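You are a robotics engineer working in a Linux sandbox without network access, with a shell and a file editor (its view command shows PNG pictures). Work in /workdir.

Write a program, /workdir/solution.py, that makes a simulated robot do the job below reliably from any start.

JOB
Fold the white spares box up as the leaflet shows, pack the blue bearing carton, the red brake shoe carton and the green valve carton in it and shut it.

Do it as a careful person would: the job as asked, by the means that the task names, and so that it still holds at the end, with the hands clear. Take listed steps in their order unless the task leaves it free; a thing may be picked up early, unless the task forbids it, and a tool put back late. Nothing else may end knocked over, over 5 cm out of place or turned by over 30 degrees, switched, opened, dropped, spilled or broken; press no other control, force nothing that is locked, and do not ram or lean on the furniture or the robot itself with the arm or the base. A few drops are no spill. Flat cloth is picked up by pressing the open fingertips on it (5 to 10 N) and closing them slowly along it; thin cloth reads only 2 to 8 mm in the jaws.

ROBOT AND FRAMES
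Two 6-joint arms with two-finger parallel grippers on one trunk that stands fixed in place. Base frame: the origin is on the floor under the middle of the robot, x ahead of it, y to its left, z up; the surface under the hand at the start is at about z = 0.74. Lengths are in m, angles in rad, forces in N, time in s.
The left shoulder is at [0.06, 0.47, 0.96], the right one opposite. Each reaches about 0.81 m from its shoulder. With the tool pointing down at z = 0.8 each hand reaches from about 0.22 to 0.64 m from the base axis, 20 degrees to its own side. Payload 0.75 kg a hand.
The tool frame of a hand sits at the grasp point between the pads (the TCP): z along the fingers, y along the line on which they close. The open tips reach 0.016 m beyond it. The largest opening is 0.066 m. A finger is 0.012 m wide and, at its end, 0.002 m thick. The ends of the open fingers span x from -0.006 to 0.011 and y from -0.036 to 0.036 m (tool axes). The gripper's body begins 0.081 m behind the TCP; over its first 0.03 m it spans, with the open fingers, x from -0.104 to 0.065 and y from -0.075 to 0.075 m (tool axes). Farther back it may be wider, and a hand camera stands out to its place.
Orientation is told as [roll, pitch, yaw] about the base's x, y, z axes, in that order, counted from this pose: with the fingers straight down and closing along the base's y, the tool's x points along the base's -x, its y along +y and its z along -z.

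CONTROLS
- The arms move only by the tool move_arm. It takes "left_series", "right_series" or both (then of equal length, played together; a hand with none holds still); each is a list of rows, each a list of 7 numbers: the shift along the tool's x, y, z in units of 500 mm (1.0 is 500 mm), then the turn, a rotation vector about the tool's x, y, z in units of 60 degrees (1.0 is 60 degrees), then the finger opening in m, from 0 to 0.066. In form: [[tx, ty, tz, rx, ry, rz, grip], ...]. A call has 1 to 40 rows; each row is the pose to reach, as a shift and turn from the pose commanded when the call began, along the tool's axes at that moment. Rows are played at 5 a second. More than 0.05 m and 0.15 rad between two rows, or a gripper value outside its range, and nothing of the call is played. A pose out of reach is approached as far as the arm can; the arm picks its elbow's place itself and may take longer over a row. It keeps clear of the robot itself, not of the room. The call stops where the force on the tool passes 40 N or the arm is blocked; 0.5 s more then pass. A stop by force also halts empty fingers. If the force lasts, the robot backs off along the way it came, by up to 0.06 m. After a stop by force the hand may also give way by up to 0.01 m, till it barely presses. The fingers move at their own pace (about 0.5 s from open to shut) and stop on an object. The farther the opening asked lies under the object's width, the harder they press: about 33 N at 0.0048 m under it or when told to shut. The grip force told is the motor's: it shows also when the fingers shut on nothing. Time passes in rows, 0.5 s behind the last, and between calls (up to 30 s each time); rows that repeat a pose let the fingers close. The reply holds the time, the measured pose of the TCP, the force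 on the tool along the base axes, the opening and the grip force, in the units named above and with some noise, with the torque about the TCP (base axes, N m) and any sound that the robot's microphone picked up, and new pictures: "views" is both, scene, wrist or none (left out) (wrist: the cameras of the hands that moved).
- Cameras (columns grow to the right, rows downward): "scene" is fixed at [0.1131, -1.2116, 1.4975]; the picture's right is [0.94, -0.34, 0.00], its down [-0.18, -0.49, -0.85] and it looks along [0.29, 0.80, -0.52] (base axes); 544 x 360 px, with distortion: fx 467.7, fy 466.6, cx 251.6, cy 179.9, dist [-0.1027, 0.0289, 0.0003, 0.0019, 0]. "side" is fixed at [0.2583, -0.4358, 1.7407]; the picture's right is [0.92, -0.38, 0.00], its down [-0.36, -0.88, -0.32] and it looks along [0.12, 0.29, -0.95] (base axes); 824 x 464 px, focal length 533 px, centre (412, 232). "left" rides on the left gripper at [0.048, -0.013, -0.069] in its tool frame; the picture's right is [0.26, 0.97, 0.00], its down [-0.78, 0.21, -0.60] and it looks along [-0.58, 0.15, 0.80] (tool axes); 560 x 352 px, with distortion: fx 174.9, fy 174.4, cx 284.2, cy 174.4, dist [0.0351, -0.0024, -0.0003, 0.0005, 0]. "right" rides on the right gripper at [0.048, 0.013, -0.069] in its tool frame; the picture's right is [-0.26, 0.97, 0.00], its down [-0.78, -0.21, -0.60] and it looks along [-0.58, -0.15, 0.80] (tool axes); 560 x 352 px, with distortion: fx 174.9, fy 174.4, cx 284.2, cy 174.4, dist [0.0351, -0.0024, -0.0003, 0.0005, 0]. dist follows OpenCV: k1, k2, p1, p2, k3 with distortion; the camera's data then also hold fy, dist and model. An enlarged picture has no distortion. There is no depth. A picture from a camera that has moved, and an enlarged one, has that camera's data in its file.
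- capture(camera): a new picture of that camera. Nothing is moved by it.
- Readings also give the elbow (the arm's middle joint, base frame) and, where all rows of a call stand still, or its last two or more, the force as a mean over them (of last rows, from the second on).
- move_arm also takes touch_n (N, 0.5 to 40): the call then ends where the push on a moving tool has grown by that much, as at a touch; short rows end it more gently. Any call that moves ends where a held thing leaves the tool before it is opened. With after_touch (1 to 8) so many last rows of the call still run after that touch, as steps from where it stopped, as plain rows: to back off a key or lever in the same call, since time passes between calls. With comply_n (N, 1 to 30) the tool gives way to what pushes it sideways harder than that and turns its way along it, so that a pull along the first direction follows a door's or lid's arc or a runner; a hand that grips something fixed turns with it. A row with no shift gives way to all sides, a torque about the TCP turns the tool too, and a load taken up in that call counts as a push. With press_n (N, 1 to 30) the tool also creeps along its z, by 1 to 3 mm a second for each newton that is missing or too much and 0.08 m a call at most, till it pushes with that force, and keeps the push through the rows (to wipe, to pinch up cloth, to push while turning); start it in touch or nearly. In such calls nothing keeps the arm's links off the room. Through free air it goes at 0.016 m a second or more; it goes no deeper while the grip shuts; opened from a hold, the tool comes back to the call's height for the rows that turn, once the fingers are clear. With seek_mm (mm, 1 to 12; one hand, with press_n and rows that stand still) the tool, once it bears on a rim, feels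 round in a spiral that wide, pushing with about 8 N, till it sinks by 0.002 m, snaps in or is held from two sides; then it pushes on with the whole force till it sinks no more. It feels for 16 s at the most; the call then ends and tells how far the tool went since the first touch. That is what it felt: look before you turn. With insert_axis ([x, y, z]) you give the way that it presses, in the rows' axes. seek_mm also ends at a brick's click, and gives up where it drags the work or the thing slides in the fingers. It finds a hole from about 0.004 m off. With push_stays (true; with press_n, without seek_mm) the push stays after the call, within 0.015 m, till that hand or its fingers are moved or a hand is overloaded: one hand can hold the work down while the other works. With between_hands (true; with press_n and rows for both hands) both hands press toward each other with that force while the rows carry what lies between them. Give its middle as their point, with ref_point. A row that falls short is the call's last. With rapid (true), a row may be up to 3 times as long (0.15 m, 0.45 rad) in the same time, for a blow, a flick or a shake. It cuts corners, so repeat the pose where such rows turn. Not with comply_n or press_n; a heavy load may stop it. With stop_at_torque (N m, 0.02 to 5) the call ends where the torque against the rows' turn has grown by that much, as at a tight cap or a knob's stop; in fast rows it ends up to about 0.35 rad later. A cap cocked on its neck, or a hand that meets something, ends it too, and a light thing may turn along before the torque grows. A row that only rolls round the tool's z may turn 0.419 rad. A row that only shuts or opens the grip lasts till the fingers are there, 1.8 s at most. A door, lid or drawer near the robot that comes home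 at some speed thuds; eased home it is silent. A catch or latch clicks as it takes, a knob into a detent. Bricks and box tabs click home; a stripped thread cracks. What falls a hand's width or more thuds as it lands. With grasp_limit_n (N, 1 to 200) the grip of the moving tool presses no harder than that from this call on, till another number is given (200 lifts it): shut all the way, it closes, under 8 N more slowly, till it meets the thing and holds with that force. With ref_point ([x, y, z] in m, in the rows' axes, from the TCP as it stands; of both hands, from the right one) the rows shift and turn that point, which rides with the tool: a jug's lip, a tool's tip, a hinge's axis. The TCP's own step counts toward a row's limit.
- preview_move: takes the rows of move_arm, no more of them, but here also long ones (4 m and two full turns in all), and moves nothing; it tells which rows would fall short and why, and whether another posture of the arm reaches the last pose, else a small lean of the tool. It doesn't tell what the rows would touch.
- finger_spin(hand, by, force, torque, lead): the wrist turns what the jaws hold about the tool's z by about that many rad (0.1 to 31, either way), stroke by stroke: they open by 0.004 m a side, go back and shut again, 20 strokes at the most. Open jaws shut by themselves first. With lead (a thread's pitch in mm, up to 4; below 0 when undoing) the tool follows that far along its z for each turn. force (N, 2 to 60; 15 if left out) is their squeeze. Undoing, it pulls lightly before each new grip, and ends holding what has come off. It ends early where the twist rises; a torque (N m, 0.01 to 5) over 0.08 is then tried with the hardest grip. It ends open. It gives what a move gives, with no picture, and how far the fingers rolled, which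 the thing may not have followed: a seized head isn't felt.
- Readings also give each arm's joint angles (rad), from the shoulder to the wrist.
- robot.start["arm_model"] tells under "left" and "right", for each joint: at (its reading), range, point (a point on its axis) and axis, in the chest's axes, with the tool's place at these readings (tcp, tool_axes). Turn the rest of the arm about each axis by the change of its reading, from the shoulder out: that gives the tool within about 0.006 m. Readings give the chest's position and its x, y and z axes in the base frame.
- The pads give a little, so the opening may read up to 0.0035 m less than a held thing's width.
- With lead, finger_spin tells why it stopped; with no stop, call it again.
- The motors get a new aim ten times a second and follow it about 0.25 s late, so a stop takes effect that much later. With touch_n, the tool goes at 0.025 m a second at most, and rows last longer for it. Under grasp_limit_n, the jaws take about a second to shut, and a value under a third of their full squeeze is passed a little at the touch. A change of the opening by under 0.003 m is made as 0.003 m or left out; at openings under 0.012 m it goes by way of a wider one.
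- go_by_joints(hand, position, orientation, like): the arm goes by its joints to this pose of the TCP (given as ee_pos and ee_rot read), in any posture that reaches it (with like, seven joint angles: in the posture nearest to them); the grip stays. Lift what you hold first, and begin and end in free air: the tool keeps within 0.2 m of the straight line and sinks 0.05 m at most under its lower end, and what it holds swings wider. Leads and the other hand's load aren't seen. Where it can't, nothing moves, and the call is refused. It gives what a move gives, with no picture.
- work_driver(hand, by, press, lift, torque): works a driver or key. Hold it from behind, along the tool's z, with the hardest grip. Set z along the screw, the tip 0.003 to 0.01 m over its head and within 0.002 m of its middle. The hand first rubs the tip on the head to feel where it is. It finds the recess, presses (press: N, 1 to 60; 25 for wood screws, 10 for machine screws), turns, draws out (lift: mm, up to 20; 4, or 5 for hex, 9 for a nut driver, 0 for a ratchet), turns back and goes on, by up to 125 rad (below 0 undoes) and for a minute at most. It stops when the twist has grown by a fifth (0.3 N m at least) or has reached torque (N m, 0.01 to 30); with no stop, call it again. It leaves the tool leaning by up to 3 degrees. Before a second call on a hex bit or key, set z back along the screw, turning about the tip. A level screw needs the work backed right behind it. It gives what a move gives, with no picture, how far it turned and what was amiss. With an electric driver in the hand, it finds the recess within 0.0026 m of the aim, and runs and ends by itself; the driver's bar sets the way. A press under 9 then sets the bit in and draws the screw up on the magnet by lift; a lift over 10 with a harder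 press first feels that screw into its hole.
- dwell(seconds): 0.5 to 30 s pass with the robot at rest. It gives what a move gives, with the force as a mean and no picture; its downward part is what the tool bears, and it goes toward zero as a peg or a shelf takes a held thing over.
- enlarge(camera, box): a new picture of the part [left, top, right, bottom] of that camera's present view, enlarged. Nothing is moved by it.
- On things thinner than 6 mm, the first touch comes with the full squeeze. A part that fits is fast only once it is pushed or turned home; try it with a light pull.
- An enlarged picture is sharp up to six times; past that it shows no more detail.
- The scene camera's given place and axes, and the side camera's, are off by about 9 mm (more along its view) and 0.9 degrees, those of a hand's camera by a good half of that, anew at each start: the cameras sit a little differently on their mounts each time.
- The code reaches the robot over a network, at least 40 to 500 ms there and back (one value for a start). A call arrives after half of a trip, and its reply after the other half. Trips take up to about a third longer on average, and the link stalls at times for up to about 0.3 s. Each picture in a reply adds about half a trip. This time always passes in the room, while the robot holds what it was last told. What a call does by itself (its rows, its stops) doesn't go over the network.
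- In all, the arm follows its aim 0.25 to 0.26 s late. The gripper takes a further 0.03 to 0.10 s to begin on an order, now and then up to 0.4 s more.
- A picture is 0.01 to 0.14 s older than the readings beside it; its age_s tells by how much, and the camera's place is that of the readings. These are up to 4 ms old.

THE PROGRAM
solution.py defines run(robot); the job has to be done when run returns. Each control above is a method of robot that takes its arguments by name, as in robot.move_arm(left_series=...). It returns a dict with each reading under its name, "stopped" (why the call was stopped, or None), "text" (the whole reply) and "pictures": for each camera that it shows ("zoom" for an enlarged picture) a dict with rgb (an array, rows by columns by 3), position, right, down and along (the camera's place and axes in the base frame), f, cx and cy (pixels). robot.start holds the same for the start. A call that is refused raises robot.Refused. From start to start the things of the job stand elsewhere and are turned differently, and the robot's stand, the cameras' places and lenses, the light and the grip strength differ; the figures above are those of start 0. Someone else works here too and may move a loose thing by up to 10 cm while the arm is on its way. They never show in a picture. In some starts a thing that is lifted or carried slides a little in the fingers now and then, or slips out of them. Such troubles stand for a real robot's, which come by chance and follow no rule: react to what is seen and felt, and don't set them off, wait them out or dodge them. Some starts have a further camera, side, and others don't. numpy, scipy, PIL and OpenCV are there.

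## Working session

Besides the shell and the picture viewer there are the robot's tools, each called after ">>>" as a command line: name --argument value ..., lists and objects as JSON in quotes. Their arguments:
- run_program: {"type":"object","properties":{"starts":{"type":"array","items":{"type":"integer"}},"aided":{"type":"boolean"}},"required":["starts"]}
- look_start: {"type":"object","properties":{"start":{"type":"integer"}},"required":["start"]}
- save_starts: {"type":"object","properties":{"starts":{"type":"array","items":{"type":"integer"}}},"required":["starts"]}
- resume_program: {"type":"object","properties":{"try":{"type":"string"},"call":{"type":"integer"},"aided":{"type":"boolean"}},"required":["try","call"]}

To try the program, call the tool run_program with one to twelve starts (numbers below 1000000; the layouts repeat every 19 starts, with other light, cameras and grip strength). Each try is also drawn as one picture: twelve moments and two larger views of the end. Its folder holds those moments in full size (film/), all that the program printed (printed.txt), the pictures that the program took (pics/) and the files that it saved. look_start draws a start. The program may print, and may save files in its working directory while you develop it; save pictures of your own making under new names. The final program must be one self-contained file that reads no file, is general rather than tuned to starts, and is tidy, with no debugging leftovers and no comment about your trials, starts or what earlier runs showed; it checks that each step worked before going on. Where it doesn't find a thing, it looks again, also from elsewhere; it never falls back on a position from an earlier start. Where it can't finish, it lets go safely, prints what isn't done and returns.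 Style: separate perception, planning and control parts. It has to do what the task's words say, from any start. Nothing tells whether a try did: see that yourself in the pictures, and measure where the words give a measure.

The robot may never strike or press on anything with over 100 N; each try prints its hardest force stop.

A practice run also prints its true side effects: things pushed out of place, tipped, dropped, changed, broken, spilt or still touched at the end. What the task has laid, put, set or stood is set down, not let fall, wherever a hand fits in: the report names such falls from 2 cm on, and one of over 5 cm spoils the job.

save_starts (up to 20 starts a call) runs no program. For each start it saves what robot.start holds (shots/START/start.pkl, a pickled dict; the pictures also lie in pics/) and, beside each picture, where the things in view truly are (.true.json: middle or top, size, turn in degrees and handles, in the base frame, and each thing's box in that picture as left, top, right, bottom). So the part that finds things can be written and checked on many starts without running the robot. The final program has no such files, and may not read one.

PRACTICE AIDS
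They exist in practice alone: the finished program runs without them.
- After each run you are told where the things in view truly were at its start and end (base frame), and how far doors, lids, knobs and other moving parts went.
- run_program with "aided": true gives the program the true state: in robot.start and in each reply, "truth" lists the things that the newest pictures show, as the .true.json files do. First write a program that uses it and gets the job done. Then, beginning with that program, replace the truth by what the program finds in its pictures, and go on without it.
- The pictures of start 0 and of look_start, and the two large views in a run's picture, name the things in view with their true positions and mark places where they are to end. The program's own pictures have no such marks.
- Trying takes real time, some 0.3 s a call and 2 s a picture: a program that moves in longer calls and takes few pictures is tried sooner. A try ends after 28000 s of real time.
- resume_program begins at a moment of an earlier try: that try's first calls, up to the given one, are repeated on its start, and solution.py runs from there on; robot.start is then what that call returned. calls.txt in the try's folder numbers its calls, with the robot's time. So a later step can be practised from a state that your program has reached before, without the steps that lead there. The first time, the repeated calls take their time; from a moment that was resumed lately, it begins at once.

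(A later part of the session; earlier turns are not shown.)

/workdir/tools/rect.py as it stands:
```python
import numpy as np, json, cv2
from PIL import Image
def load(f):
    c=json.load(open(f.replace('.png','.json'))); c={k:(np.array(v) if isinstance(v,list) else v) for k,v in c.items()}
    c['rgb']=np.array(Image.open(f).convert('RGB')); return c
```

```bash
cd /workdir && cat src/f_skills.py
```

```text
# ======================================================================================
# Skills
# ======================================================================================

SETTING_TIME = 4.0
CLEAR = 0.10


class Crease:
    """Moves of one hand in the plane across a crease. Points in it are (outward, up) from the crease."""

    def __init__(self, box, name, aside=0.0, hand="right"):
        self.box, self.rig, self.arm = box, box.rig, box.rig.arms[hand]
        self.name, self.aside, self.length = name, aside, PANELS[name].length

    @property
    def frame(self):
        return self.box.pose @ PANELS[self.name].frame(self.aside)

    @property
    def angle(self):
        return self.box.angles[self.name]

    def way(self, inner, tilt, span, grip=None, push=(0, 0)):
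        """Waypoint with the inner fingertip at this point and the outer one `span` from it."""
        closing, frame = np.array([np.cos(tilt), 0, np.sin(tilt)]), self.frame
        middle, axes = apply(frame, np.array([inner[0], 0, inner[1]]) + closing * span / 2), frame[:3, :3]
        tip = pose(middle, self.arm.grasp_axes(axes @ cross(EY, closing), axes @ closing))
        return Way(tip, span if grip is None else grip, axes @ [push[0], 0, push[1]])

    def go(self, ways, **options):
        self.rig.move(**{self.arm.name: ways}, **options)

    def arrive(self, ways):
        """Come over the work through free air and see that the box is still there."""
        self.rig.travel(**{self.arm.name: ways})
        self.box.confirm(self.arm.name)


class Folder(Crease):
    """Raises a panel that lies flat on the table.

    One fingertip pins the card just inside the crease while the other bites the panel's edge, and the hand
    tips over. Once the edge stays high enough the panel is taken between the pads and bent past upright.
    """

    PIN = (0, -17)
    BITE_N = 12
    LEVEL = -2.4 * DEG
    TIPPED = 44 * DEG
    RAISED = 19 * DEG
    TAKEN = 80 * DEG
    ROOT = 15 * MM
    AWAY = (-0.01, 0.04)

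    def __init__(self, box, name, aside=0.0):
        super().__init__(box, name, aside)
        self.inset = min(8 * MM, (OPEN - self.length) / 2)
        self.wide = self.length + 2 * self.inset

    def clasp(self, angle, grip, root):
        """Waypoint with the pads on both faces of the panel, which stands at this angle."""
        return self.way(root * ray(angle), angle - 90 * DEG, 0, grip)

    def hover(self, height):
        return self.way((-self.inset, height), self.LEVEL, self.wide)

    def work(self, hold=SETTING_TIME):
        if self.angle < self.RAISED:
            self.arrive([self.hover(CLEAR), self.hover(0.05)])
            self.bite()
        else:
            self.bend(self.take(), hold)

    def bite(self, least=0.0, hold=0.0):
        def pin(tilt):
            return np.array([0, CARD / 2]) - self.inset * ray(tilt if self.inset < 0 else 0)

        span = self.inset + self.length * np.cos(self.angle)
        self.go([self.hover(0.02), self.hover(3 * MM), self.way(pin(0), self.LEVEL, self.wide, None, self.PIN)], step=0.008)
        self.go([self.way(pin(0), self.LEVEL, span, max(least, span - 10 * MM), self.PIN)] * 3, grasp_limit_n=self.BITE_N)
        span = self.arm.opening
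        self.go([self.way(pin(tilt), tilt, span - max(self.inset, 0) * (1 - np.cos(tilt)), max(least, span - 12 * MM), self.PIN)
                 for tilt in np.linspace(0, self.TIPPED, 8)])
        if hold:
            self.rig.wait(hold)
        tilt, span = self.TIPPED, self.arm.opening
        self.go([self.way(pin(tilt) + [0, 3 * MM], tilt, span, span + 4 * MM)] +
                [self.way(pin(tilt) + [0, 5 * MM], tilt, wider) for wider in np.linspace(span, OPEN, 4)[1:]] +
                [self.way(pin(tilt) + self.AWAY, tilt, OPEN), self.hover(CLEAR)], grasp_limit_n=200)

    def take(self):
        """Close the jaws so that the edge stays put on the outer pad while the inner fingertip levers the panel up.

        Gives how far from the crease the fingertips end.
        """
        taken = max(self.angle, self.TAKEN)
        depth = min(self.length * np.sin(self.angle) - MM, self.length - self.ROOT)
        along, closing = ray(taken), ray(taken - 90 * DEG)

        def way(span, grip, above=0.0):
            edge = self.length * ray(taken - np.arctan2(span, depth))
            return self.way(edge + (above - depth) * along - span * closing, taken - 90 * DEG, span, grip)

        span = depth * np.tan(taken - self.angle)
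        wide = max(span + 14 * MM, 0.03)
        self.arrive([way(span, OPEN, CLEAR), way(span, OPEN, depth + 0.03)])
        self.go([way(span, wide, above) for above in (depth + 5 * MM, depth + 5 * MM, 0)], step=0.01)
        self.go([way(span, span + CARD)] + [way(less, 0) for less in np.linspace(span, 0, 4)[1:]] + [way(0, 0)])
        self.go([way(0, 0)] * 2, grasp_limit_n=199)
        if self.arm.squeeze < 25:
            self.go([way(0, self.arm.opening + 3 * MM), way(0, 0), way(0, 0)])
        return self.length - depth

    def bend(self, root, hold):
        """Bend the panel as far as the gripper's body lets it, wait for the crease to set, and ease it back."""
        def sweep(first, last):
            return [self.clasp(angle, 0, root) for angle in np.linspace(first, last, int(abs(last - first) / (6 * DEG)) + 2)]

        furthest = np.pi - np.arctan2(0.082, root + 0.097)
        self.go(sweep(max(self.angle, self.TAKEN), furthest))
        self.rig.wait(hold)
        rest = rest_angle(furthest)
        self.go(sweep(furthest, rest) + [self.clasp(rest, 0.04, root)] * 2 + [self.clasp(rest, 0.04, CLEAR)])

    def carry(self, goal):
        """Take the box by this standing wall and slide it to the goal."""
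        up = self.angle
        self.arrive([self.clasp(up, OPEN, root) for root in (CLEAR, 0.08)])
        self.go([self.clasp(up, grip, self.ROOT) for grip in (0.04, 0, 0)], step=0.015)
        self.box.shape = Shape(goal, self.box.angles)
        self.go([self.clasp(up, grip, self.ROOT) for grip in (0, 0, 0, 0.04, 0.04)] + [self.clasp(up, 0.04, CLEAR)],
                step=0.02)


class Roller(Folder):
    """Raises the front wall, at whose rim the inner wall already stands up."""

    AWAY = (-0.045, 0.06)

    def __init__(self, box):
        super().__init__(box, "front")
        self.length += PANELS["top"].length + CARD / 2
        self.wide = OPEN

    def work(self, hold=SETTING_TIME):
        rim = self.length * np.cos(self.angle) + PANELS["inner"].length * max(np.cos(slope("inner", self.box.angles)), 0)
        self.inset = min(4 * MM, OPEN - rim)
        self.arrive([self.way((rim + 8 * MM - OPEN, height), self.LEVEL, OPEN) for height in (0.12, CLEAR)])
        self.go([self.way((rim + 8 * MM - OPEN, 0.03), self.LEVEL, OPEN)])
        self.bite(43 * MM, hold)


class Locker(Crease):
    """Stands the front wall up and rolls the inner wall over the ears, straddling both like a clothes peg."""

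    # Height of the outer fingertip (mm), tilt (degrees), span (mm), inward and downward push (N).
    PEG = np.array([(46, -30, 66, 4.7, 0), (46, -30, 50, 4, 0), (44, -3, 43, 2, 4), (27, -2, 33, 1.5, 10),
                    (21, -1, 20, 1.5, 7), (19, 0, 9.6, 1.5, 2)])
    TILT = -30 * DEG
    SQUEEZE_N = 12
    # Downward push (N) of the left hand, whose inner pad drags the inner wall along, and of the right one on the rim.
    PUSHES = ((6, 16), (12, 24), (16, 28), (21, 30), (26, 31), (31, 33), (34, 37), (34, 41))

    def __init__(self, box):
        super().__init__(box, "front", 0.04, "left")
        self.stiffness = np.clip(1 - box.angles["top"] / (40 * DEG), 0, 1)

    def peg(self, height, tilt, span, inward=0.0, downward=0.0):
        inner = np.array([CARD / 2, height * MM]) - span * MM * ray(tilt * DEG)
        return self.way(inner, tilt * DEG, span * MM, push=(-inward, -downward * self.stiffness))

    def clamp(self, downward):
        return Way(self.peg(*self.PEG[-1]).tip, 0, -EZ * downward)

    def shove(self, angle, slack=0.0):
        """Waypoint with the outer fingertip just under the rim and the other beyond the inner wall."""
        outer = 0.046 * ray(angle) + (CARD / 2 + slack) * ray(angle - 90 * DEG)
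        return self.way(outer - OPEN * ray(self.TILT), self.TILT, OPEN, push=7 * (angle - self.angle) * ray(angle + 90 * DEG))

    def work(self):
        def pin(height, push=0.0):
            return Way(self.box.pose @ pose([0.04, -0.115, height], tool_axes([0, 0.35, -1], -EX)), 0.06, -EZ * push)

        def press(height, push=0.0, y=0.077):
            return Way(self.box.pose @ pose([-0.075, y, height], tool_axes([0.1, 0, -1], -EX)), 0, -EZ * push)

        rig, clicks = self.rig, self.rig.clicks
        rig.travel(right=[pin(CLEAR), pin(0.03)])
        rig.move(right=[pin(CARD), pin(CARD, 22)], step=0.008)
        self.arrive([self.way((0.01, height), self.TILT, OPEN) for height in (0.15, 0.12)])
        self.go([self.shove(self.angle, 0.01)], step=0.015)
        self.go([self.shove(angle) for angle in np.linspace(self.angle, 90 * DEG, 7)])
        for first, last in zip(self.PEG, self.PEG[1:]):
            self.go([self.peg(*shape) for shape in np.linspace(first, last, 6)[1:]], step=0.008)
        self.go([self.clamp(2)] * 3)
        rig.wait(2)
        rig.travel(right=[pin(CARD), pin(CLEAR), press(0.09, y=-0.08), press(0.08), press(0.075)])
        rig.move(right=[press(0.07), press(0.06)], step=0.008)
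        self.go([self.clamp(2)] * 2, grasp_limit_n=self.SQUEEZE_N)
        with contextlib.suppress(Trouble):
            for left, right in self.PUSHES:
                rig.move([self.clamp(left)] * 2, [press(RIM, right)] * 2)
                if rig.clicks >= clicks + 2:
                    break
        self.go([self.clamp(0)])
        rig.move(right=[press(0.06), press(0.075), press(CLEAR, y=-0.1)])
        self.go([self.peg(*shape[:3]) for shape in self.PEG[-2::-1]] + [self.way((-0.03, 0.13), self.TILT, OPEN)],
                step=0.008, grasp_limit_n=200)


def fold_ear(box, name):
    """While the left hand pins the blank, take an ear between the pads from above and turn it about its crease."""
    rig, ear = box.rig, PANELS[name]
    side, first, lean = PANELS[ear.parent], round(box.angles[name] / DEG), box.angles[ear.parent]

    def way(angle, grip, height=30 * MM, lean=87 * DEG):
        tip = side.crease + side.outward * height + ear.outward * (abs(ear.crease[1]) + 46 * MM)
        axes = tool_axes(-side.outward, -EZ * ear.outward[1])
        return Way(box.pose @ folded(name, {ear.parent: lean, name: angle * DEG}) @ pose(tip, axes), grip)

    def pin(height, push=0.0):
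        spot = apply(box.pose, [0.015 - 0.045 * side.outward[0], 0.166, height])
        return stand(rig.arms["left"], spot, 36 * DEG, push, 0.055)

    rig.travel(left=[pin(CLEAR), pin(0.03)], right=[way(80, OPEN, 0.12), way(first, OPEN, CLEAR), way(first, OPEN, 0.08)])
    box.confirm("right")
    rig.move([pin(CARD), pin(0, 15)], [way(first, 0.04, 0.06, lean)], step=0.008)
    rig.move(right=[way(first, grip, lean=lean) for grip in (0.04, 0, 0)] +
             [way(angle, 0) for angle in [*range(first, 154, 7), 154]], step=0.015)
    rig.wait(SETTING_TIME)
    rig.move(right=[way(angle, 0) for angle in range(154, 89, -8)] + [way(90, grip) for grip in (0, 0.03, 0.03)] +
             [way(90, 0.03, CLEAR)])
    rig.move([pin(0), pin(0.03), pin(CLEAR)])


def stand(arm, point, lean, push=0.0, grip=0.0):
    """Waypoint for fingertips on a point, leaning toward the arm's shoulder and pressing down."""
    outward = arm.outward(point)
    axes = arm.grasp_axes(outward * np.sin(lean) - EZ * np.cos(lean), cross(EZ, outward))
    return Way(pose(point + EZ * 4.5 * MM * np.sin(lean), axes), grip, -EZ * push)


def drag(rig, strokes, force, grip=0.0):
    """Slide a thing over the table under the fingertips. Each hand's stroke is (from, to, lean)."""
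    paths = [{}, {}, {}]
    for hand, (first, last, lean) in strokes.items():
        arm, pull = rig.arms[hand], 0.3 * force * (last - first) / max(np.linalg.norm(last - first), 5 * MM)
        start, end = (stand(arm, point - 2.5 * MM * EZ, lean, force, grip) for point in (first, last))
        paths[0][hand] = [stand(arm, first, lean, 0, grip), start]
        paths[1][hand] = [Way(way.tip, grip, way.push + pull) for way in (start, end)]
        paths[2][hand] = [stand(arm, last + height * EZ, lean, 0, grip) for height in (0, 0.03, 0.08)]
    for path, step in zip(paths, (0.008, 0.02, 0.04)):
        rig.move(**path, step=step)


def slide_blank(box, goal):
    """Drag the flat blank to the goal, with both hands if both reach it."""
    rig, spots = box.rig, {"right": ((0, -0.110, CARD), 10 * DEG), "left": ((0, 0.166, CARD), 35 * DEG)}
    if not rig.arms["left"].reaches(stand(rig.arms["left"], apply(box.pose, spots["left"][0]), 35 * DEG).tip):
        spots = {"right": ((0, -0.06, CARD), 20 * DEG)}
    rig.travel(**{hand: [stand(rig.arms[hand], apply(box.pose, spot) + height * EZ, lean) for height in (0.12, 0.04)]
                  for hand, (spot, lean) in spots.items()})
    box.confirm("right")
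    drag(rig, {hand: (apply(box.pose, spot), apply(goal, spot), lean) for hand, (spot, lean) in spots.items()}, 10)
    box.shape = Shape(goal, box.angles)


def move_box(box, goal):
    """Bring the box to the goal, by a side wall if one stands."""
    walls = [Folder(box, name, -0.01) for name in ("far side", "near side") if box.angles[name] > 70 * DEG]
    for wall in walls:
        tip = wall.clasp(wall.angle, 0, CLEAR).tip
        if wall.arm.reaches(tip) and wall.arm.reaches(goal @ inverse(box.pose) @ tip):
            return wall.carry(goal)
    return slide_blank(box, goal)


class Closer(Crease):
    """Swings the back wall and the lid over with the right hand, while the left holds the rim or tucks the flap."""

    SLANT = -65 * DEG

    def __init__(self, box):
        super().__init__(box, "back")
        self.helper = Crease(box, "front", 0.0, "left")

    def on_rim(self, away=0.0, push=(0, 0)):
        """Waypoint with one left fingertip on top of the front rim and the other against the front wall."""
        return self.helper.way((-4.5 * MM + away / 2, RIM - CARD / 2 + away), -40 * DEG, 8 * MM, push=push)

    def hold_rim(self):
        self.helper.arrive([self.on_rim(0.07), self.on_rim(0.03)])
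        self.helper.go([self.on_rim(4 * MM), self.on_rim(), self.on_rim(0, (-1, -16))], step=0.008)

    def raise_lid(self):
        """Take the lid by a wing, stand it upright until the back crease has set, and ease it back."""
        def way(angle, grip, away=0.0):
            along = np.array([0, np.sin(36 * DEG), -np.cos(36 * DEG)])
            tip = pose([PANELS["near wing"].crease[0], -0.187, 0.012] - along * away, tool_axes(along, -EX))
            return Way(self.box.pose @ folded("lid", {"back": angle * DEG}) @ tip, grip)

        first, self.helper.aside = round(self.angle / DEG), 0.03
        self.hold_rim()
        self.arrive([way(first, OPEN, 0.13), way(first, OPEN, 0.07)])
        self.go([way(first, 0.03)], step=0.01)
        self.box.expect(back=40)
        self.go([way(first, 0)] * 3 + [way(angle, 0) for angle in [*range(first, 90, 5), 90]])
        self.rig.wait(2 * SETTING_TIME)
        self.go([way(angle, 0) for angle in range(90, 44, -5)] + [way(45, 0.03)] * 3 + [way(45, 0.03, 0.13)])
        self.helper.go([self.on_rim(), self.on_rim(0.06)])

    def astride(self, lid, push):
        """Waypoint with one fingertip on the upright back wall and the other on the lid, at this angle in degrees."""
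        lid, tilt = lid * DEG, (lid / 18 - 50) * DEG
        spot = np.array([0, self.length]) + 0.045 * ray(90 * DEG + lid) + CARD / 2 * ray(lid)
        return self.way(spot, tilt, (CARD / 2 - spot[0]) / np.cos(tilt), push=-push * ray(lid))

    def on_flap(self, lid, flap, push=0.0, away=0.0):
        """Waypoint with the left fingertips on the flap, at these angles in degrees."""
        hinge = np.array([-2 * PANELS["front"].crease[1], self.length]) + PANELS["lid"].length * ray((90 - lid) * DEG)
        spot = hinge + 0.02 * ray((90 - lid - flap) * DEG) + (CARD / 2 + away) * ray((180 - lid - flap) * DEG)
        return self.helper.way(spot, -50 * DEG, 0, push=(-push, 0))

    def shut(self):
        rig = self.rig
        self.hold_rim()
        rig.travel(right=[self.way((0.21, 0.22), -30 * DEG, 0), self.way((0.21, 0.1), self.SLANT, 0)])
        self.go([self.way(point, self.SLANT, 0) for point in ((0.19, 0.07), (0.08, 0.07), (0.04, 0.09))] +
                [self.astride(0, 1)], step=0.012)
        self.box.expect(back=90, lid=45)
        self.go([self.astride(lid, 3) for lid in range(0, 51, 5)])
        self.helper.go([self.on_rim(), self.helper.way((0.03, 0.065), -50 * DEG, 0), self.on_flap(67, 84, away=0.035)], step=0.015)
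        self.go([self.astride(lid, 5) for lid in range(52, 69, 4)])
        self.helper.go([self.on_flap(67, 84, away=0.01), self.on_flap(67, 84), self.on_flap(67, 104, 5)], step=0.005)
        lids = (70, 73, 76, 78, 80)
        rig.move([self.on_flap(lid, 104, 5) for lid in lids], [self.astride(lid + 1, 6) for lid in lids])
        self.helper.go([self.on_flap(80, 98), self.on_flap(78, 80, away=0.04)], step=0.015)
        self.box.expect(back=89, lid=92)
        self.go([self.astride(lid, 8) for lid in (83, 86, 90)] + [self.astride(90, 14)])
        rig.wait(2 * SETTING_TIME)
        self.go([self.astride(90, 0), self.way((-0.02, 0.09), -45 * DEG, OPEN), self.way((-0.02, 0.16), -20 * DEG, OPEN)])


class Packer:
    """Handles the cartons with the left hand."""

    SQUEEZE_N = 14
    BITE = 0.012

    def __init__(self, box):
        self.box, self.rig, self.arm, self.finder = box, box.rig, box.rig.arms["left"], Finder(box.rig)

    def fetch(self, colour):
        """Pack a carton or, where the hand cannot take it, slide it to a better spot."""
        carton = self.finder.find(colour)
        if crowds(carton.spot, self.box.pose, -0.012) or not in_reach(carton.spot, self.arm):
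            self.shift(colour, carton, self.box.pose)
        else:
            self.pack(colour, carton)

    def sight(self, colour, carton):
        """The carton as it lies now, seen from close by."""
        seen = self.finder.glimpse(colour, carton.spot, 0.06)
        if not seen or np.linalg.norm(seen.spot - carton.spot) > 0.012:
            raise Trouble(f"the {colour} carton has moved")
        return seen

    def shift(self, colour, carton, place):
        """Slide a carton to where the hand can take it once the box is at this place."""
        goal = handy_spot(self.finder.room(carton), carton, self.arm, place)
        top, move = carton.size[2] * EZ, goal - carton.spot
        lean = least_lean(self.arm, lambda lean: stand(self.arm, carton.spot + CLEAR * EZ, lean).tip)
        self.rig.travel(left=[stand(self.arm, carton.spot + top + height * EZ, lean, 0, OPEN) for height in (0.11, 0.07)])
        spot = self.sight(colour, carton).spot + top
        drag(self.rig, {"left": (spot, spot + move, lean)}, 6, 0.015)

    def tidy(self, covered):
        """Slide a carton that covers these points in the box away from the walls, with the right hand."""
        shift, arm = astray(covered), self.rig.arms["right"]
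        middle = (covered.min(0) + covered.max(0)) / 2 + 8 * MM * np.sign(shift)
        first, last = (apply(self.box.pose, [*spot, CARD + 0.018]) for spot in (middle, middle + shift + 8 * MM * np.sign(shift)))
        self.rig.travel(right=[stand(arm, first + height * EZ, 6 * DEG) for height in (0.15, 0.06)])
        drag(self.rig, {"right": (first, last, 6 * DEG)}, 4)

    def pack(self, colour, carton):
        def over(height, grip):
            return Way(pose(carton.spot + height * EZ, self.arm.grasp_axes(-EZ, carton.pose[:3, 1])), grip)

        def inside(height, lean):
            axes = self.box.pose[:3, :3]
            along = axes @ [0, -np.sin(lean), -np.cos(lean)]
            return pose(apply(self.box.pose, [*BERTHS[colour], CARD + height]), self.arm.grasp_axes(along, axes[:, 0]))

        rig, width, low = self.rig, carton.size[1], carton.size[2] - self.BITE
        lean = least_lean(self.arm, lambda lean: inside(CLEAR, lean))
        rig.travel(left=[over(0.13, OPEN), over(CLEAR, OPEN)])
        carton = self.sight(colour, carton)
        rig.move([over(low + 0.03, width + 0.016)])
        rig.move([over(low, width + 0.016)], step=0.008)
        rig.move([over(low, 0)] * 3, grasp_limit_n=self.SQUEEZE_N)
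        if abs(self.arm.opening - width) > 6 * MM:
            raise Trouble(f"the {colour} carton is not in the jaws")
        rig.move([over(low + 0.08, 0), Way(inside(low + 0.08, lean), 0)], step=0.03, carrying=True)
        rig.move([Way(inside(low + 0.015, lean), 0)], step=0.01, carrying=True)
        rig.move([Way(inside(low, lean), 0, -2 * EZ)] * 2, step=0.005, grasp_limit_n=4)
        rig.move([Way(inside(height, lean), width + 6 * MM) for height in (low, low, low + 0.02, 0.11)], step=0.02,
                 grasp_limit_n=200)
```

```bash
cd /workdir && cat tools/ed.py tools/rp.py tools/sum.py o.sh tools/t_look.py; wc -l tools/*; ls runs | tail -12
```

```text
import re
def sub(f,a,b,n=1):
    p='/workdir/src/'+f; s=open(p).read()
    assert s.count(a)>=1,(f,a)
    if n==1: assert s.count(a)==1,(f,a,s.count(a))
    open(p,'w').write(s.replace(a,b))
def block(f,start,end,new):
    p='/workdir/src/'+f; s=open(p).read(); i=s.index(start); j=s.index(end,i+1) if end else len(s)
    open(p,'w').write(s[:i]+new+s[j:])
"""offline replay helpers"""
import sys,time,pickle,json,glob,os
sys.path.insert(0,'/workdir/tools')
exec(''.join(open(f).read() for f in sorted(glob.glob('/workdir/src/[a-z]_*.py'))))
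from mont import mont
from rect import load
from PIL import Image
np.set_printoptions(suppress=True,linewidth=170)
short=lambda n: ''.join(w[0] for w in n.split()) if ' ' in n else n
def records(f):
    out=[]
    if not os.path.exists(f): return out
    with open(f,'rb') as h:
        while True:
            try: out.append(pickle.load(h))
            except EOFError: return out
class Run:
    def __init__(s,d):
        s.d=d=d.rstrip('/'); k=d.split('start')[-1]
        c=[f for f in sorted(glob.glob('/workdir/runs/*_start%s/cal.pkl'%k)) if f.split('/')[-2]<=d.split('/')[-1]][-1]
        ch,s.gauge=records(c)[-1]; s.chains={}
        for h in HANDS: s.chains[h]=Chain.__new__(Chain); s.chains[h].__dict__.update(ch[h])
        s.pics=sorted((f for f in glob.glob(d+'/pics/*.png') if not os.path.basename(f).startswith('000')),key=lambda f:int(os.path.basename(f).split('_')[0]))
        s.looks=records(d+'/looks.pkl'); s.cartons=records(d+'/cartons.pkl')
    def view(s,r):
        f=s.pics[r['id'][1]]; assert r['id'][0] in f,(f,r['id'])
        v=View(load(f),r['white'],s.chains[r.get('hand') or ('left' if r['id'][0]=='zoom' else r['id'][0])],r['q']); v.file=f; return v
def draw(shape,view,panels=EVERY_PANEL,k=2):
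    im=cv2.resize(np.uint8(np.clip(view.rgb*200,0,255)),None,fx=k,fy=k,interpolation=cv2.INTER_CUBIC); e=Edges(shape,view,panels); f=e.found()
    for u,g,s in zip(e.pixel,f,e.sign): cv2.circle(im,tuple((((u+.5)*k-.5)*16).astype(int)),22,((0,200,0) if s else (0,120,255)) if g>.5 else (255,0,0),-1,cv2.LINE_AA,4)
    return Image.fromarray(im)
"compact summary of runs: python3 tools/sum.py runs/051*"
import sys,re
for d in sys.argv[1:]:
    o=[]
    for l in open(d+'/out.txt'):
        l=l.strip(); n=l.split()[0]
        if l.startswith('=='): o.append('\n  '+l.split()[1]+'@'+l.split()[3]+':') if l.split()[1] in('raise_sides','raise_front','lock_front','raise_lid','pack','shut') else o.append('|')
        elif ' LOOK ' in l:
            m=re.match(r'\d+\s+LOOK (\w+) (\S+) \S+\(.*?\) ?(.*)',l); a=re.findall(r'(\w+) (\S+)/(\S+)',m[3])
            o.append('LOST@'+n if m[1]=='False' else ','.join(k[:3]+e+('/'+t if abs(float(e)-float(t))>4 and 'err' in l else '') for k,e,t in a if not(k in('nfe','nbe','ffe','fbe') and abs(float(e))<15 or k=='top')) or 'm')
        elif 'STOP' in l: o.append(('FORCE' if 'force on' in l else 'slack' if 'held thing' in l else 'STOP')+'@'+n)
        elif l.startswith('Starting'): o.append('[%s]'%l[27:62]) if 'force on' not in l else 0
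        elif l.startswith(('Stopped','The box is')): o.append('\n  '+l[:70])
        elif 'CARTON' in l: o.append(l.split()[2][0].upper()+('?@'+n if 'None' in l else ''))
        elif 'INSIDE' in l: o.append('in(%s)'%''.join(w[0] for w in l.split() if w in('green','blue','red')))
        if 'heard' in l: o.append(l.split('heard:')[1].replace(' ','')+'@'+n)
    s=' '.join(o); s=re.sub(r'(slack@\d+)( slack@\d+)+',r'\1+',s)
    print(d[5:],s)
# sh o.sh run first last
awk -v a=$2 -v b=$3 '$1+0>=a && $1+0<=b' /workdir/runs/$1/out.txt | cut -c1-${4:-160}; echo
exec(open('/workdir/tools/rp.py').read())
for d in sys.argv[1:]:
    R=Run(d); bad=0; low=1
    for l in R.looks:
        w=l['worked']
        if len(l['views'])<2 or not l['ang']: continue
        if isinstance(w,dict):
            n=next(iter(w),None)
            if n is None: continue
            elif n=='front' and w[n][0]>0: w=outcomes({"front": [90], "top": [82], "inner": [98]})+outcomes({"front": range(30, 72), "top": (0, 16, 32), "inner": [80]})
            elif n=='front': w=outcomes({n:range(70)}); l['guess'][1]['inner']=80*DEG
            elif n=='back': w=outcomes({n:range(60)})
            elif 'side' in n: w=[r for sp in (0,-5,-10) for r in outcomes({n:range(0,99,2)}|{e:[sp] for e,p in PANELS.items() if p.parent==n})]
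            else: w=outcomes({n:range(-12,105,2)})
        vs=[R.view(v) for v in l['views']]; t=time.time(); sh=track(Shape(*l['guess']),vs,w); f,n=support(sh,vs)
        if max([abs(sh.angles[k]-l['ang'].get(k,0)) for k in w[0]]+[0])>3*DEG or f<.8*n: print(d[5:],l['n'],'%d/%d'%(f,n),*['%s %.0f/%.0f'%(short(k),sh.angles[k]/DEG,l['ang'].get(k,0)/DEG) for k in w[0]],'%.1fs'%(time.time()-t))
   15 tools/bites.py
   75 tools/cal0.py
   35 tools/cal1.py
   16 tools/cal2.py
   17 tools/cal3.py
    9 tools/ed.py
    3 tools/env.py
   24 tools/layout.py
    6 tools/logs.py
   24 tools/mkcal0.py
   59 tools/mock.py
   17 tools/mont.py
    5 tools/rect.py
    8 tools/res.py
   31 tools/rp.py
   18 tools/sum.py
   21 tools/t1.py
    6 tools/t_cart.py
   16 tools/t_look.py
   16 tools/top.py
    5 tools/txt.py
  426 total
050_start0
050_start1
050_start2
050_start3
051_start11
051_start17
051_start18
051_start2
051_start4
051_start5
051_start6
051_start7
```

```bash
cd /workdir && cp -r src old/src_051 && python3 tools/sum.py runs/051*; cat tools/mock.py; nproc; df -h /workdir | tail -1
```

```text
051_start11 | 
  raise_sides@53: m m m ns20 ns86 fs11 fs27 fs87 | ffe93 ffe93,fbe91 nbe90,ffe93 nfe90,ffe93 
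  raise_front@179: inn14/8,ffe93 inn14/8,ffe93 inn28/19,ffe93 inn82/76,ffe93 fro24,inn83/76,ffe93 fro38,inn84/76,ffe92 inn84/76,ffe92 fro48,inn85/76 | G B B B R 
  lock_front@285: inn84/76 click,click@313 fro91,inn98 
  raise_lid@320: m nw15 nw32 m nw85 fw23 fw89 fla22 fla89 m bac39 
  pack@434: in() G G in(g) B B in(gb) R R in(gbr) 
  shut@485: bac38 bac88,lid96,fs94 
  The box is folded, packed and shut.
051_start17 | 
  raise_sides@53: m ns20 ns85 fs7 fs21 fs88 | [the right hand cannot reach [ 0.541] m [the right hand cannot reach [ 0.54 ] m [the right hand cannot reach [ 0.54 ] m [the right hand cannot reach [ 0.539] m 
  Stopped, as the card does not stay as it should: far front ear. Not do
051_start18 | 
  raise_sides@53: m m ns10 ns28 m ns86 fs5 fs22 fs87 | ffe93 fbe90 nbe91 nfe89 
  raise_front@188: inn16 inn28 m inn78 fro24 slack@246 fro45 | G B R 
  lock_front@262: m fro56,inn81/74,ffe91 fro56,inn80/74,ffe91 slack@319+ click,click@330 fro90,inn98 
  raise_lid@337: m nw5 nw25 m nw87 fw6 fw26 fw88 fla22 fla88 m bac39 
  pack@461: in() G G in() G G in(g) B B in(gb) R R in(gbr) 
  shut@528: bac38 FORCE@540 LOST@550 LOST@550 LOST@552 LOST@552 LOST@554 LOST@554 
  Stopped, as the box is not to be made out. Not done: shutting the box.
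051_start2 | 
  raise_sides@53: m m ns18 ns30 m FORCE@105 ns30 ns85 fs0 fs3 fs21 m fs87 | [the right hand cannot reach [ 0.537] m FORCE@185 m [the right hand cannot reach [ 0.537] m FORCE@205 m 
  Stopped, as the card does not stay as it should: far front ear. Not do
051_start4 | 
  raise_sides@53: LOST@62 m m FORCE@75 m m slack@100 ns1 FORCE@111 ns16 FORCE@125 ns31 m ns83 fs7 fs19 fs87 | ffe90 m fbe90 nbe90 [the right hand falls short] nfe53/1 nfe53/1 m nfe89 
  raise_front@274: inn1 inn15 m inn26 m inn80 fro24 fro44 | G B R 
  lock_front@365: m [the right hand falls short] FORCE@390 fro53,inn79 m [the right hand falls short] fro54,inn79 m slack@446 [the right hand falls short] FORCE@456 fro53,inn80 m slack@482+ [the right hand falls short] fro53,inn79 m [the right hand falls short] fro53,inn80 
  Stopped, as the card does not stay as it should: front, top, inner. No
051_start5 | 
  raise_sides@53: m m FORCE@77 ns20 ns86 fs9 fs24 fs87 | ffe90 fbe91 nbe90 nfe89 
  raise_front@173: inn16 inn25 m inn81 fro23 fro38 fro49 | G B R 
  lock_front@258: m click,click@286 fro90,inn99 
  raise_lid@293: m nw6 FORCE@317 LOST@324 nw25 m nw87 fw5 fw25 fw89 fla22 fla88 m bac37 
  pack@421: in() G G in() G G in(g) B B in(gb) R R in(gbr) 
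  shut@488: bac36 FORCE@500 LOST@510 LOST@510 LOST@512 LOST@512 LOST@514 LOST@514 
  Stopped, as the box is not to be made out. Not done: shutting the box.
051_start6 | 
  raise_sides@53: LOST@62 m FORCE@67 m m FORCE@91 ns15 FORCE@103 ns27 ns86 fs3 fs11 fs27 fs86 | ffe90 fbe90 nbe91 nfe89 
  raise_front@209: inn1 inn1 inn17 m inn28,ffe92 inn78,ffe92 fro24,ffe92 fro40,ffe92 m fro47 | G B R 
  lock_front@322: m click,click@350 fro90,inn97 
  raise_lid@357: m nw1 nw6 FORCE@390 nw21 nw87 fw4 fw14 fw29 fw87 fla21 fla87 m bac37 
  pack@496: in() G G in() G G in(g) B B in(gb) R R in(gbr) 
  shut@563: bac36 bac88,lid95,fs93 
  The box is folded, packed and shut.
051_start7 | 
  raise_sides@53: LOST@62 m m m FORCE@86 ns20 ns86 fs6 fs23 LOST@139 fs38 m fs84 | ffe87 fbe90 nbe90 nfe90 
  raise_front@205: inn16 inn27 m inn80 fro24 fro39 fro50 | G B R 
  lock_front@291: m click,click@318 fro91,inn99 
  raise_lid@325: m nw16 nw32 slack@360 LOST@367 nw30 m slack@383 LOST@390 nw32 m FORCE@403 nw42 nw84 fw3 fw11 fw26 fw89 FORCE@473 fla22 fla88 m bac38 
  pack@515: in() G G in(g) B B in(g) B B in(gb) R R?@572 [the red carton has moved] m in(gb) R R?@588 [the red carton has moved] m in(gb) R R?@604 [the red carton has moved] m in(gb) R R?@620 [the red carton has moved] m in(gb) R R?@636 [the red carton has moved] m in(gb) R R?@652 [the red carton has moved] m in(gb) R R?@668 [the red carton has moved] m in(gb) R R?@684 [the red carton has moved] m in(gb) R R?@700 [the red carton has moved] m in(gb) R R?@716 [the red carton has moved] m in(gb) R R?@732 [the red carton has moved] m in(gb) R R?@748 [the red carton has moved] m in(gb) R R?@764 [the red carton has moved] m in(gb) R R?@780 [the red carton has moved] m in(gb) R R?@796 [the red carton has moved] m 
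  Stopped, as a carton does not get into the box. Not done: packing the 
"""kinematic dry run of the whole job: python3 tools/mock.py starts..."""
import sys,pickle,json,glob,os,numpy as np,traceback
from scipy.spatial.transform import Rotation as Rot
exec(''.join(open(f).read() for f in sorted(glob.glob('/workdir/src/[a-z]_*.py'))))
Arm.trim=lambda s:0
def survey(s,worked=({},)):
    worked=worked[0]
    middle=np.clip(s.pose[:3,3],(0.37,-0.25,TABLE),(0.43,-0.08,TABLE)); height=max(0.15,np.vstack(s.shape.corners())[:,2].max()-TABLE+0.06)
    for o,r,l in s.LOOKOUTS[:2]: s.rig.move([PARKED['left']],[Way(pose(middle+[*o,height],rot(EZ*r*DEG)@rot(-EY*l*DEG)@DOWN),OPEN)]*2)
    n=next(iter(worked),None); a=s.angles.get(n,0)/DEG
    if 'top' in worked: s.expect(front=90,top=82,inner=98)
    elif n=='front' and a<45: s.expect(front=a+25)
    elif n and n not in('front','back'): s.expect(**{n:90 if 'ear' in n else 22 if a<19 else 78 if n=='inner' else 86})
Box.survey=survey; Box.confirm=Box.follow=lambda *a:0
Finder.glimpse=lambda s,c,*a:C[c]
def look_into(s,place):
    s.rig.move([PARKED["left"]]); s.rig.move(right=[Way(place @ pose([0.04, 0.015, 0.23], rot(EX * 8 * DEG) @ DOWN), OPEN)] * 2)
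    return {k:apply(inverse(place),c.corners)[:,:2] for k,c in C.items() if abs(apply(inverse(place),c.spot)).max()<0.08}
Finder.look_into=look_into
Finder.room=lambda s,c:np.minimum(GRID[...,0]-0.25,0.1)
_pack=Packer.pack; _hs=handy_spot
def pack(s,colour,c): M.width=c.size[1]; _pack(s,colour,c); C[colour]=Carton(*apply(s.box.pose,[*BERTHS[colour],0])[:2],101*DEG,c.size)
Packer.pack=pack
def handy_spot(room,c,*a):
    g=_hs(room,c,*a); M.after=c,g; return g
_shift=Packer.shift
def shift(s,colour,c,*a): _shift(s,colour,c,*a); C[colour]=Carton(*M.after[1][:2],np.arctan2(c.pose[1,0],c.pose[0,0]),c.size)
Packer.shift=shift
def attempt(s,a):
    try: a()
    except Trouble as t: raise RuntimeError(t)
Job.attempt=attempt
class Mock:
    class Refused(Exception): pass
    def __init__(s,st):
        s.start=st; s.now=dict(st); s.arms={h:Arm(h,st,st['pictures'][h]) for h in HANDS}; s.warn=set(); s.n=0
        for h,a in s.arms.items(): a.chain.tip=np.zeros(3)
    def move_arm(s,**kw):
        s.n+=1
        for h in HANDS:
            if h+'_series' not in kw: continue
            a=s.arms[h]; o=a.aim
            for r in kw[h+'_series']:
                a.aim=o@pose(np.array(r[:3])*.5,rot(np.array(r[3:6])*np.pi/3)); a.q,m=a.chain.solve(a.aim,a.q)
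                if m>0.003 or abs(a.q[4])<0.15 or a.q[2]<0.4 or abs(a.q[5])>2.9:
                    w=(h,'/'.join(f.name for f in traceback.extract_stack()[2:-3] if f.name not in('repeat','attempt','<lambda>')))
                    if w not in s.warn: print('  mock:',*w,round(m,4),a.q.round(2)); s.warn.add(w)
            s.now[h+'_ee_pos']=a.aim[:3,3].tolist(); s.now[h+'_ee_rot']=Rot.from_matrix(a.aim[:3,:3]@DOWN).as_euler('xyz').tolist(); g=kw.get('grasp_limit_n',99)
            s.now[h+'_joint angles']=np.insert(a.q,2,0).tolist(); s.now[h+'_opening']=s.width if g<50 and h=='left' else r[6]+(0.006 if g<50 else 0); s.now[h+'_grasp_force']=30; n=len(kw[h+'_series'])
        s.now['time']+=n*.2+.9; s.now['stopped']=None
        return dict(s.now)
    def __getattr__(s,n): return lambda **k: dict(s.now)
for k in sys.argv[1:] or ['0']:
    T={t['name']:t for f in glob.glob('/workdir/shots/%s/pics/*.true.json'%k) for t in json.load(open(f))['things']}; b=T['white spares box']
    calibrate=lambda rig: Shape(pose([*b['centre'][:2],TABLE],rot(EZ*(b['yaw']-180)*DEG)),FLAT)
    C={n.split()[0]:Carton(*t['centre'][:2],t['yaw']*DEG,CARTONS[n.split()[0]]) for n,t in T.items() if 'carton' in n and n.split()[0] in CARTONS}
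    M=Mock(pickle.load(open('/workdir/shots/%s/start.pkl'%k,'rb')))
    try: run(M); print(k,'mock ok',round(M.now['time']),M.n)
    except Exception as e: print(k,'FAIL',repr(e),[(f.name,f.lineno) for f in traceback.extract_tb((e.__context__ or e).__traceback__)])
2
/dev/vda        252G  2.5G   79G   4% /
```

```bash
cd /workdir && sh o.sh 051_start18 262 336 150; sh o.sh 051_start4 365 396 170
```

```text
262  CARTON red [0.435 0.148] (array([75., 45., 18.]), array([ 43., 390.]), 'err', array([ 1. , -1.5]), 0)
263 t640 r(-109 -12 80) e(-1 -2 -1) g65.6/0
265 t644 r(-102 -10 18) e(1 -0 1) g1.8/33
266 t648 r(-104 -10 104) e(4 -0 3) g39.8/0 box 0.379 -0.082 10.9
270  LOOK True 321/328 err(0.7 0.6 -0.2)
271 t659 r(40 -113 31) e(-0 2 1) g59.8/0
272 t662 r(40 -115 2) e(-0 0 -1) g59.6/0 F24
273 t664 l(40 121 102) e(-0 0 -3) g66.0/0
275 t667 l(40 93 45) e(0 -0 2) g66.0/0
276 t669 l(41 50 68) e(1 -4 4) g66.0/1 box 0.379 -0.082 10.9 tilt 2 front 90 back 2
277 t671 l(40 58 61) e(0 -3 1) g50.0/1 box 0.380 -0.082 10.7 tilt 1
278 t673 l(40 61 42) e(0 -1 -4) g44.4/0 inner 107 top 4 front 89 back -0
279 t675 l(38 66 22) e(-2 -0 -7) g32.0/3 inner 128 top 14 front 90
280 t678 l(37 71 19) e(-3 -2 -4) g21.2/6 inner 125 top 33
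281 t680 l(37 76 19) e(-3 -2 -2) g11.2/12 inner 123 top 51
282 t682 l(37 77 18) e(-3 -1 -2) g8.0/31 top 57
283 t684 inner 121
284 t689 r(-74 73 72) e(1 -4 -3) g0.0/26 box 0.382 -0.079 10.4 ns 88 top 59
285 t690 r(-72 77 60) e(3 -0 -0) g0.0/26
286 t692 l(40 81 20) e(0 3 -0) g8.4/14 box 0.381 -0.078 10.4 tilt 1
287 t694 l(40 82 18) e(0 4 -2) g8.4/14 r(-75 71 44) e(-0 -6 -12) g0.0/26 inner 118 top 61
288 t695 l(40 82 18) e(0 4 -3) g8.4/13 r(-75 71 44) e(0 -6 -12) g0.0/26 fs 88
289 t696 l(40 82 17) e(0 4 -3) g8.6/13 r(-75 71 44) e(0 -6 -12) g0.0/26 F26 inner 114 top 66
290 t698 l(40 82 16) e(0 4 -4) g8.6/14 r(-75 70 42) e(0 -7 -14) g0.0/26 F23 inner 104 top 76
291 t699 l(40 82 15) e(0 4 -5) g8.8/14 r(-83 60 23) e(-8 -17 -33) g0.0/26 inner 102 top 78
292 t701 l(39 84 9) e(-1 6 -11) g8.8/13 r(-82 59 22) e(-7 -18 -34) g0.0/26 box 0.382 -0.076 11.6
293 t703 l(36 88 2) e(-4 9 -19) g9.0/11 r(-83 56 18) e(-8 -21 -38) g0.0/26 box 0.381 -0.074 13.0
294 t704 l(36 88 2) e(-4 10 -19) g9.0/12 r(-83 56 18) e(-8 -21 -38) g0.0/26
295 t707 l(35 87 4) e(-5 9 -16) g9.2/12 box 0.380 -0.074 12.5 tilt 1 inner 104 top 76
296 t711 r(-76 -97 101) e(-1 3 1) g0.0/26 box 0.379 -0.074 9.5 tilt 3 inner 109 top 71
297 t716 l(40 82 113) e(-0 1 -2) g66.0/0 box 0.385 -0.106 8.8 inner 74 nfe 86 ns 86 top 42 front 52 ffe 87
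301  LOOK True 349/362 err(1.7 0.7 -0.3) front 56/52 top 35/42 inner 81/74 ffe 91/87
302 t727 r(-105 -8 81) e(2 2 0) g66.0/0
304 t731 r(-101 -11 16) e(1 -1 -0) g1.8/33
305 t734 r(-106 -9 101) e(3 1 -0) g39.8/0 box 0.379 -0.081 11.0
309  LOOK True 346/358 err(1.2 0.7 -0.1) front 56/52 top 35/42 inner 80/74 ffe 91/87
310 t745 r(38 -112 31) e(-2 3 1) g59.8/0
311 t748 r(38 -112 2) e(-2 3 -1) g59.6/0 F30
312 t750 l(41 123 106) e(1 3 2) g66.0/0
314 t753 l(41 88 50) e(1 0 -0) g66.0/0
315 t755 l(42 51 66) e(3 -3 2) g66.0/0 box 0.379 -0.080 10.9 tilt 1 inner 71 nfe 92 top 40 front 90 ffe 90
316 t757 l(42 57 60) e(2 -4 1) g50.8/1 box 0.380 -0.081 11.0 tilt 1 nfe 93 ffe 96
317 t759 l(43 59 46) e(3 -2 -1) g43.2/1 ffe 92 fs 87
318 t761 l(41 65 26) e(1 -1 -3) g33.2/1 inner 91 nfe 89 top 49 front 88 ffe 90
319 t763 l(42 71 25) e(2 -2 2) g20.4/2 inner 105 top 53 STOP stopped in row 5 (left hand): the held thing left the tool; the commanded pose is now the
320 t764 l(41 71 23) e(1 -2 0) g20.0/2 F24 r(38 -113 2) e(-2 2 -1) g60.0/0 F30 top 55
321 t767 l(41 76 23) e(1 -2 2) g11.0/2 inner 116 top 60 front 90 STOP stopped in row 5 (left hand): the held thing left the tool; the commanded pose i
322 t768 l(41 76 23) e(1 -3 3) g9.0/3 r(39 -113 2) e(-1 2 -1) g60.0/1 inner 118 fs 88
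323 t770 l(41 76 23) e(1 -2 3) g8.0/32 top 61
325 t777 r(-77 74 71) e(-2 -3 -4) g0.0/24 ns 88
326 t778 r(-72 79 77) e(3 2 2) g0.0/23
327 t779 r(-74 77 60) e(1 -0 0) g0.0/24
328 t781 l(41 76 23) e(1 -2 3) g8.4/14
329 t783 l(41 76 22) e(1 -2 2) g8.6/14 r(-75 75 55) e(0 -2 -1) g0.0/24 inner 111 top 69
330 t785 l(41 76 21) e(1 -2 1) g8.8/13 r(-75 74 53) e(0 -3 -3) g0.0/24 F27 inner 99 top 82 heard: click, click
331 t786 l(41 76 21) e(1 -2 0) g8.8/13
332 t790 r(-75 -98 100) e(-0 2 0) g0.0/23
333 t794 l(39 81 115) e(-1 1 -0) g66.0/0

365  CARTON red [0.435 0.223] (array([75., 45., 18.]), array([ 54., 476.]), 'err', array([-0.2, -1.3]), 0)
366 t745 r(-111 -9 82) e(0 1 1) g66.0/0
368 t748 r(-103 -9 17) e(1 1 1) g2.0/27
369 t752 r(-113 -10 100) e(1 0 -0) g40.0/0 box 0.386 -0.085 10.4
373  LOOK True 331/343 err(0.7 0.9 -0.0)
374 t761 r(40 -113 32) e(-0 2 2) g60.0/0
375 t764 r(40 -113 2) e(-0 2 -1) g59.6/0 F25
376 t766 l(40 122 104) e(-0 1 -1) g66.0/0
378 t768 l(40 95 41) e(-0 1 -0) g66.0/0
379 t770 l(39 50 68) e(-1 -4 4) g66.0/0 box 0.386 -0.085 10.3 tilt 2 back 2 front 90
380 t772 l(39 58 61) e(-1 -4 1) g50.4/1 box 0.386 -0.086 10.5 tilt 2
381 t774 l(40 60 43) e(-0 -2 -4) g42.8/0 back -0 top 4 inner 108
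382 t776 l(39 64 31) e(-1 -2 2) g33.6/4 top 16 inner 117
383 t778 l(39 69 28) e(-1 -4 6) g24.0/25 top 27 inner 120
384 t780 l(39 74 28) e(-1 -4 8) g13.6/26 top 41 inner 125
385 t781 l(39 75 28) e(-1 -3 8) g10.4/18 top 49
386 t784 box 0.386 -0.086 10.3 tilt 1 top 57 fs 88 inner 122
387 t788 r(-76 56 82) e(-1 -21 7) g0.0/22 box 0.389 -0.084 10.5 ns 88 top 59 right hand out of reach, approached as far as the arm canrow 17 (row 17: the arm would meet t
388 t789 l(42 81 28) e(0 3 0) g20.0/1 box 0.388 -0.077 10.5 top 44 inner 113
389 t791 l(47 90 84) e(5 9 -14) g32.0/0 box 0.388 -0.071 10.2 ns 83 front 52 top 30 inner 80 ffe 88
390 t792 l(45 96 82) e(11 -21 -62) g44.0/0 F22 STOP stopped in row 2 (left hand): the force on the tool passed its limit at 40 N (the readings are from after the 
391 t793 r(-73 61 86) e(-0 -0 -0) g12.0/0
392 t795 r(-79 59 155) e(-0 -2 -1) g24.0/0
393 t797 r(-100 35 216) e(-2 -1 1) g36.0/0
```

```bash
cd /workdir && sh o.sh 051_start5 266 292 150; sh o.sh 051_start5 488 510 170;  sh o.sh 051_start6 563 600 170
```

```text
266  LOOK True 388/413 err(1.0 0.7 -0.2)
267 t582 r(39 -116 30) e(-1 -1 0) g59.8/0
268 t585 r(40 -115 2) e(0 -0 -1) g59.8/0 F25
269 t587 l(40 120 107) e(-0 -1 2) g65.9/0
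271 t589 l(41 91 47) e(1 -1 2) g65.9/0
272 t591 l(42 52 69) e(2 -3 5) g65.9/1 box 0.379 -0.090 9.4 tilt 1 front 90
273 t593 l(42 58 62) e(2 -3 2) g50.0/1 ffe 97 nfe 98
274 t595 l(42 61 44) e(2 -0 -2) g42.5/2 F24 inner 105 top 4 ffe 90 nfe 90
275 t597 l(39 65 22) e(-1 -1 -7) g34.2/3 inner 127 top 13
276 t599 l(39 71 22) e(-1 -2 -1) g22.3/11 top 29
277 t601 l(39 74 22) e(-1 -4 1) g15.1/17 inner 124 top 42
278 t602 l(39 77 22) e(-1 -1 1) g10.1/16 top 52 fs 87
279 t605 inner 122 top 58
280 t609 r(-75 73 70) e(-0 -4 -5) g0.0/20 box 0.382 -0.088 9.6
281 t610 r(-73 75 59) e(2 -2 -1) g0.0/20
282 t612 l(41 80 23) e(1 2 3) g8.3/12
283 t613 l(42 81 22) e(2 3 2) g8.3/12 r(-74 75 56) e(1 -1 -0) g0.0/20 inner 120 top 60 ns 88
284 t614 l(42 81 21) e(2 3 1) g8.3/13 r(-73 75 55) e(2 -2 -1) g0.0/20 F28
285 t616 l(42 81 21) e(2 3 1) g8.6/13 r(-73 75 55) e(2 -2 -1) g0.0/19 F30 inner 117 top 63
286 t617 l(41 81 19) e(1 3 -1) g8.6/13 r(-73 75 54) e(2 -2 -2) g0.0/20 F34 inner 101 top 80 heard: click, click
287 t619 l(41 82 19) e(1 4 -1) g8.6/13
288 t622 r(-74 -100 100) e(1 -0 -0) g0.0/20 fs 89
289 t627 l(40 81 114) e(-0 1 -1) g65.9/0 box 0.384 -0.090 9.9

488  INSIDE green 112 [-43. -66.] [-1. -9.] blue 163 [-56.  -2.] [-9. 61.] red 144 [ 11. -18.] [56. 56.]
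492  LOOK True 383/393 err(0.8 0.7 -0.1) top 84/78 back 36/37
493 t1041 l(0 95 83) e(0 0 -1) g7.6/0
495 t1044 l(0 80 51) e(0 -1 -3) g9.0/4
496 t1048 r(1 -290 103) e(1 2 2) g0.0/22
497 t1053 r(0 -82 99) e(0 1 -1) g0.0/22 back 88 lid 4
498 t1056 r(1 -62 72) e(1 4 6) g51.1/0 back 90 lid 42
499 t1059 l(1 100 114) e(1 -1 -0) g0.0/22 nbe 91 fbe 91
500 t1061 r(8 -53 76) e(8 8 25) g60.5/0 box 0.383 -0.081 10.6 blue [0.346, -0.059, 0.752] 101.0 red [0.413, -0.056, 0.752] -80.0 green [0.369, -0.124, 0.752] 100.0 STOP s
501 t1062 l(1 99 115) e(0 -0 0) g11.9/0 lid 41
502 t1064 l(-0 138 167) e(-1 0 -0) g24.1/0
503 t1066 l(-12 167 227) e(-1 2 -0) g36.0/0
504 t1067 r(8 -56 75) e(0 -2 -1) g65.9/0 box 0.382 -0.074 10.7 lid 35 blue [0.345, -0.053, 0.752] 101.0 red [0.412, -0.051, 0.752] -80.0 green [0.368, -0.119, 0.752] 101.
505 t1068 r(5 -95 126) e(-2 -2 -2) g65.5/0 box 0.378 -0.056 10.2 nbe 89 back 65 lid 25 fbe 90 blue [0.341, -0.035, 0.752] 100.0 red [0.408, -0.033, 0.752] -80.0 green [0.
506 t1070 r(-22 -112 185) e(-3 -1 -1) g65.5/0 back 48 lid 20
507 t1073 box 0.374 -0.057 7.5 back 44 blue [0.338, -0.035, 0.752] 97.0 red [0.405, -0.036, 0.752] -83.0 green [0.358, -0.101, 0.752] 97.0
510  LOOK False 28/281 err(4.5 -30.6 3.0) top 84/78 back 90/44 lid 45/20
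510  LOOK False 28/281 err(4.5 -30.6 3.0) top 84/78 back 90/44 lid 45/20

563  INSIDE green 110 [-43. -65.] [-3. -7.] blue 144 [-55.  -3.] [-9. 61.] red 116 [ 35. -20.] [53. 54.]
567  LOOK True 345/359 err(1.5 1.1 -0.2) back 36/37
568 t1142 l(2 95 86) e(2 -0 3) g9.0/0
570 t1144 l(2 81 50) e(2 1 -3) g10.4/5
571 t1148 r(1 -291 103) e(1 1 2) g0.0/26
572 t1153 r(1 -84 99) e(1 -1 -1) g0.0/26 back 87 lid 4
573 t1156 r(1 -63 68) e(1 3 2) g52.2/1 back 90 lid 46
574 t1159 l(0 101 115) e(0 0 0) g0.0/24 fbe 91
575 t1161 r(-1 -56 51) e(-1 6 0) g62.1/2 box 0.375 -0.081 10.2 lid 62 blue [0.337, -0.059, 0.752] 101.0 red [0.402, -0.06, 0.752] -79.0 green [0.359, -0.124, 0.752] 100.0
576 t1164 l(-1 63 96) e(-1 -1 1) g0.0/24 flap 115
577 t1166 l(-6 65 63) e(-6 -4 2) g0.0/24 r(-1 -57 39) e(-1 3 -1) g65.8/2 back 87 lid 82 flap 121
578 t1168 l(-2 114 81) e(-2 0 -2) g0.0/24 lid 83 flap 93
579 t1169 r(-0 -56 28) e(-0 4 -5) g66.1/3 lid 95 fw 88 flap 86
581 t1180 r(1 -94 149) e(1 -2 -1) g65.3/0 fs 90
582 t1183 ns 90
585  LOOK True 256/259 err(1.9 1.3 -0.1) back 88/88 lid 95/95 fs 93/90
```

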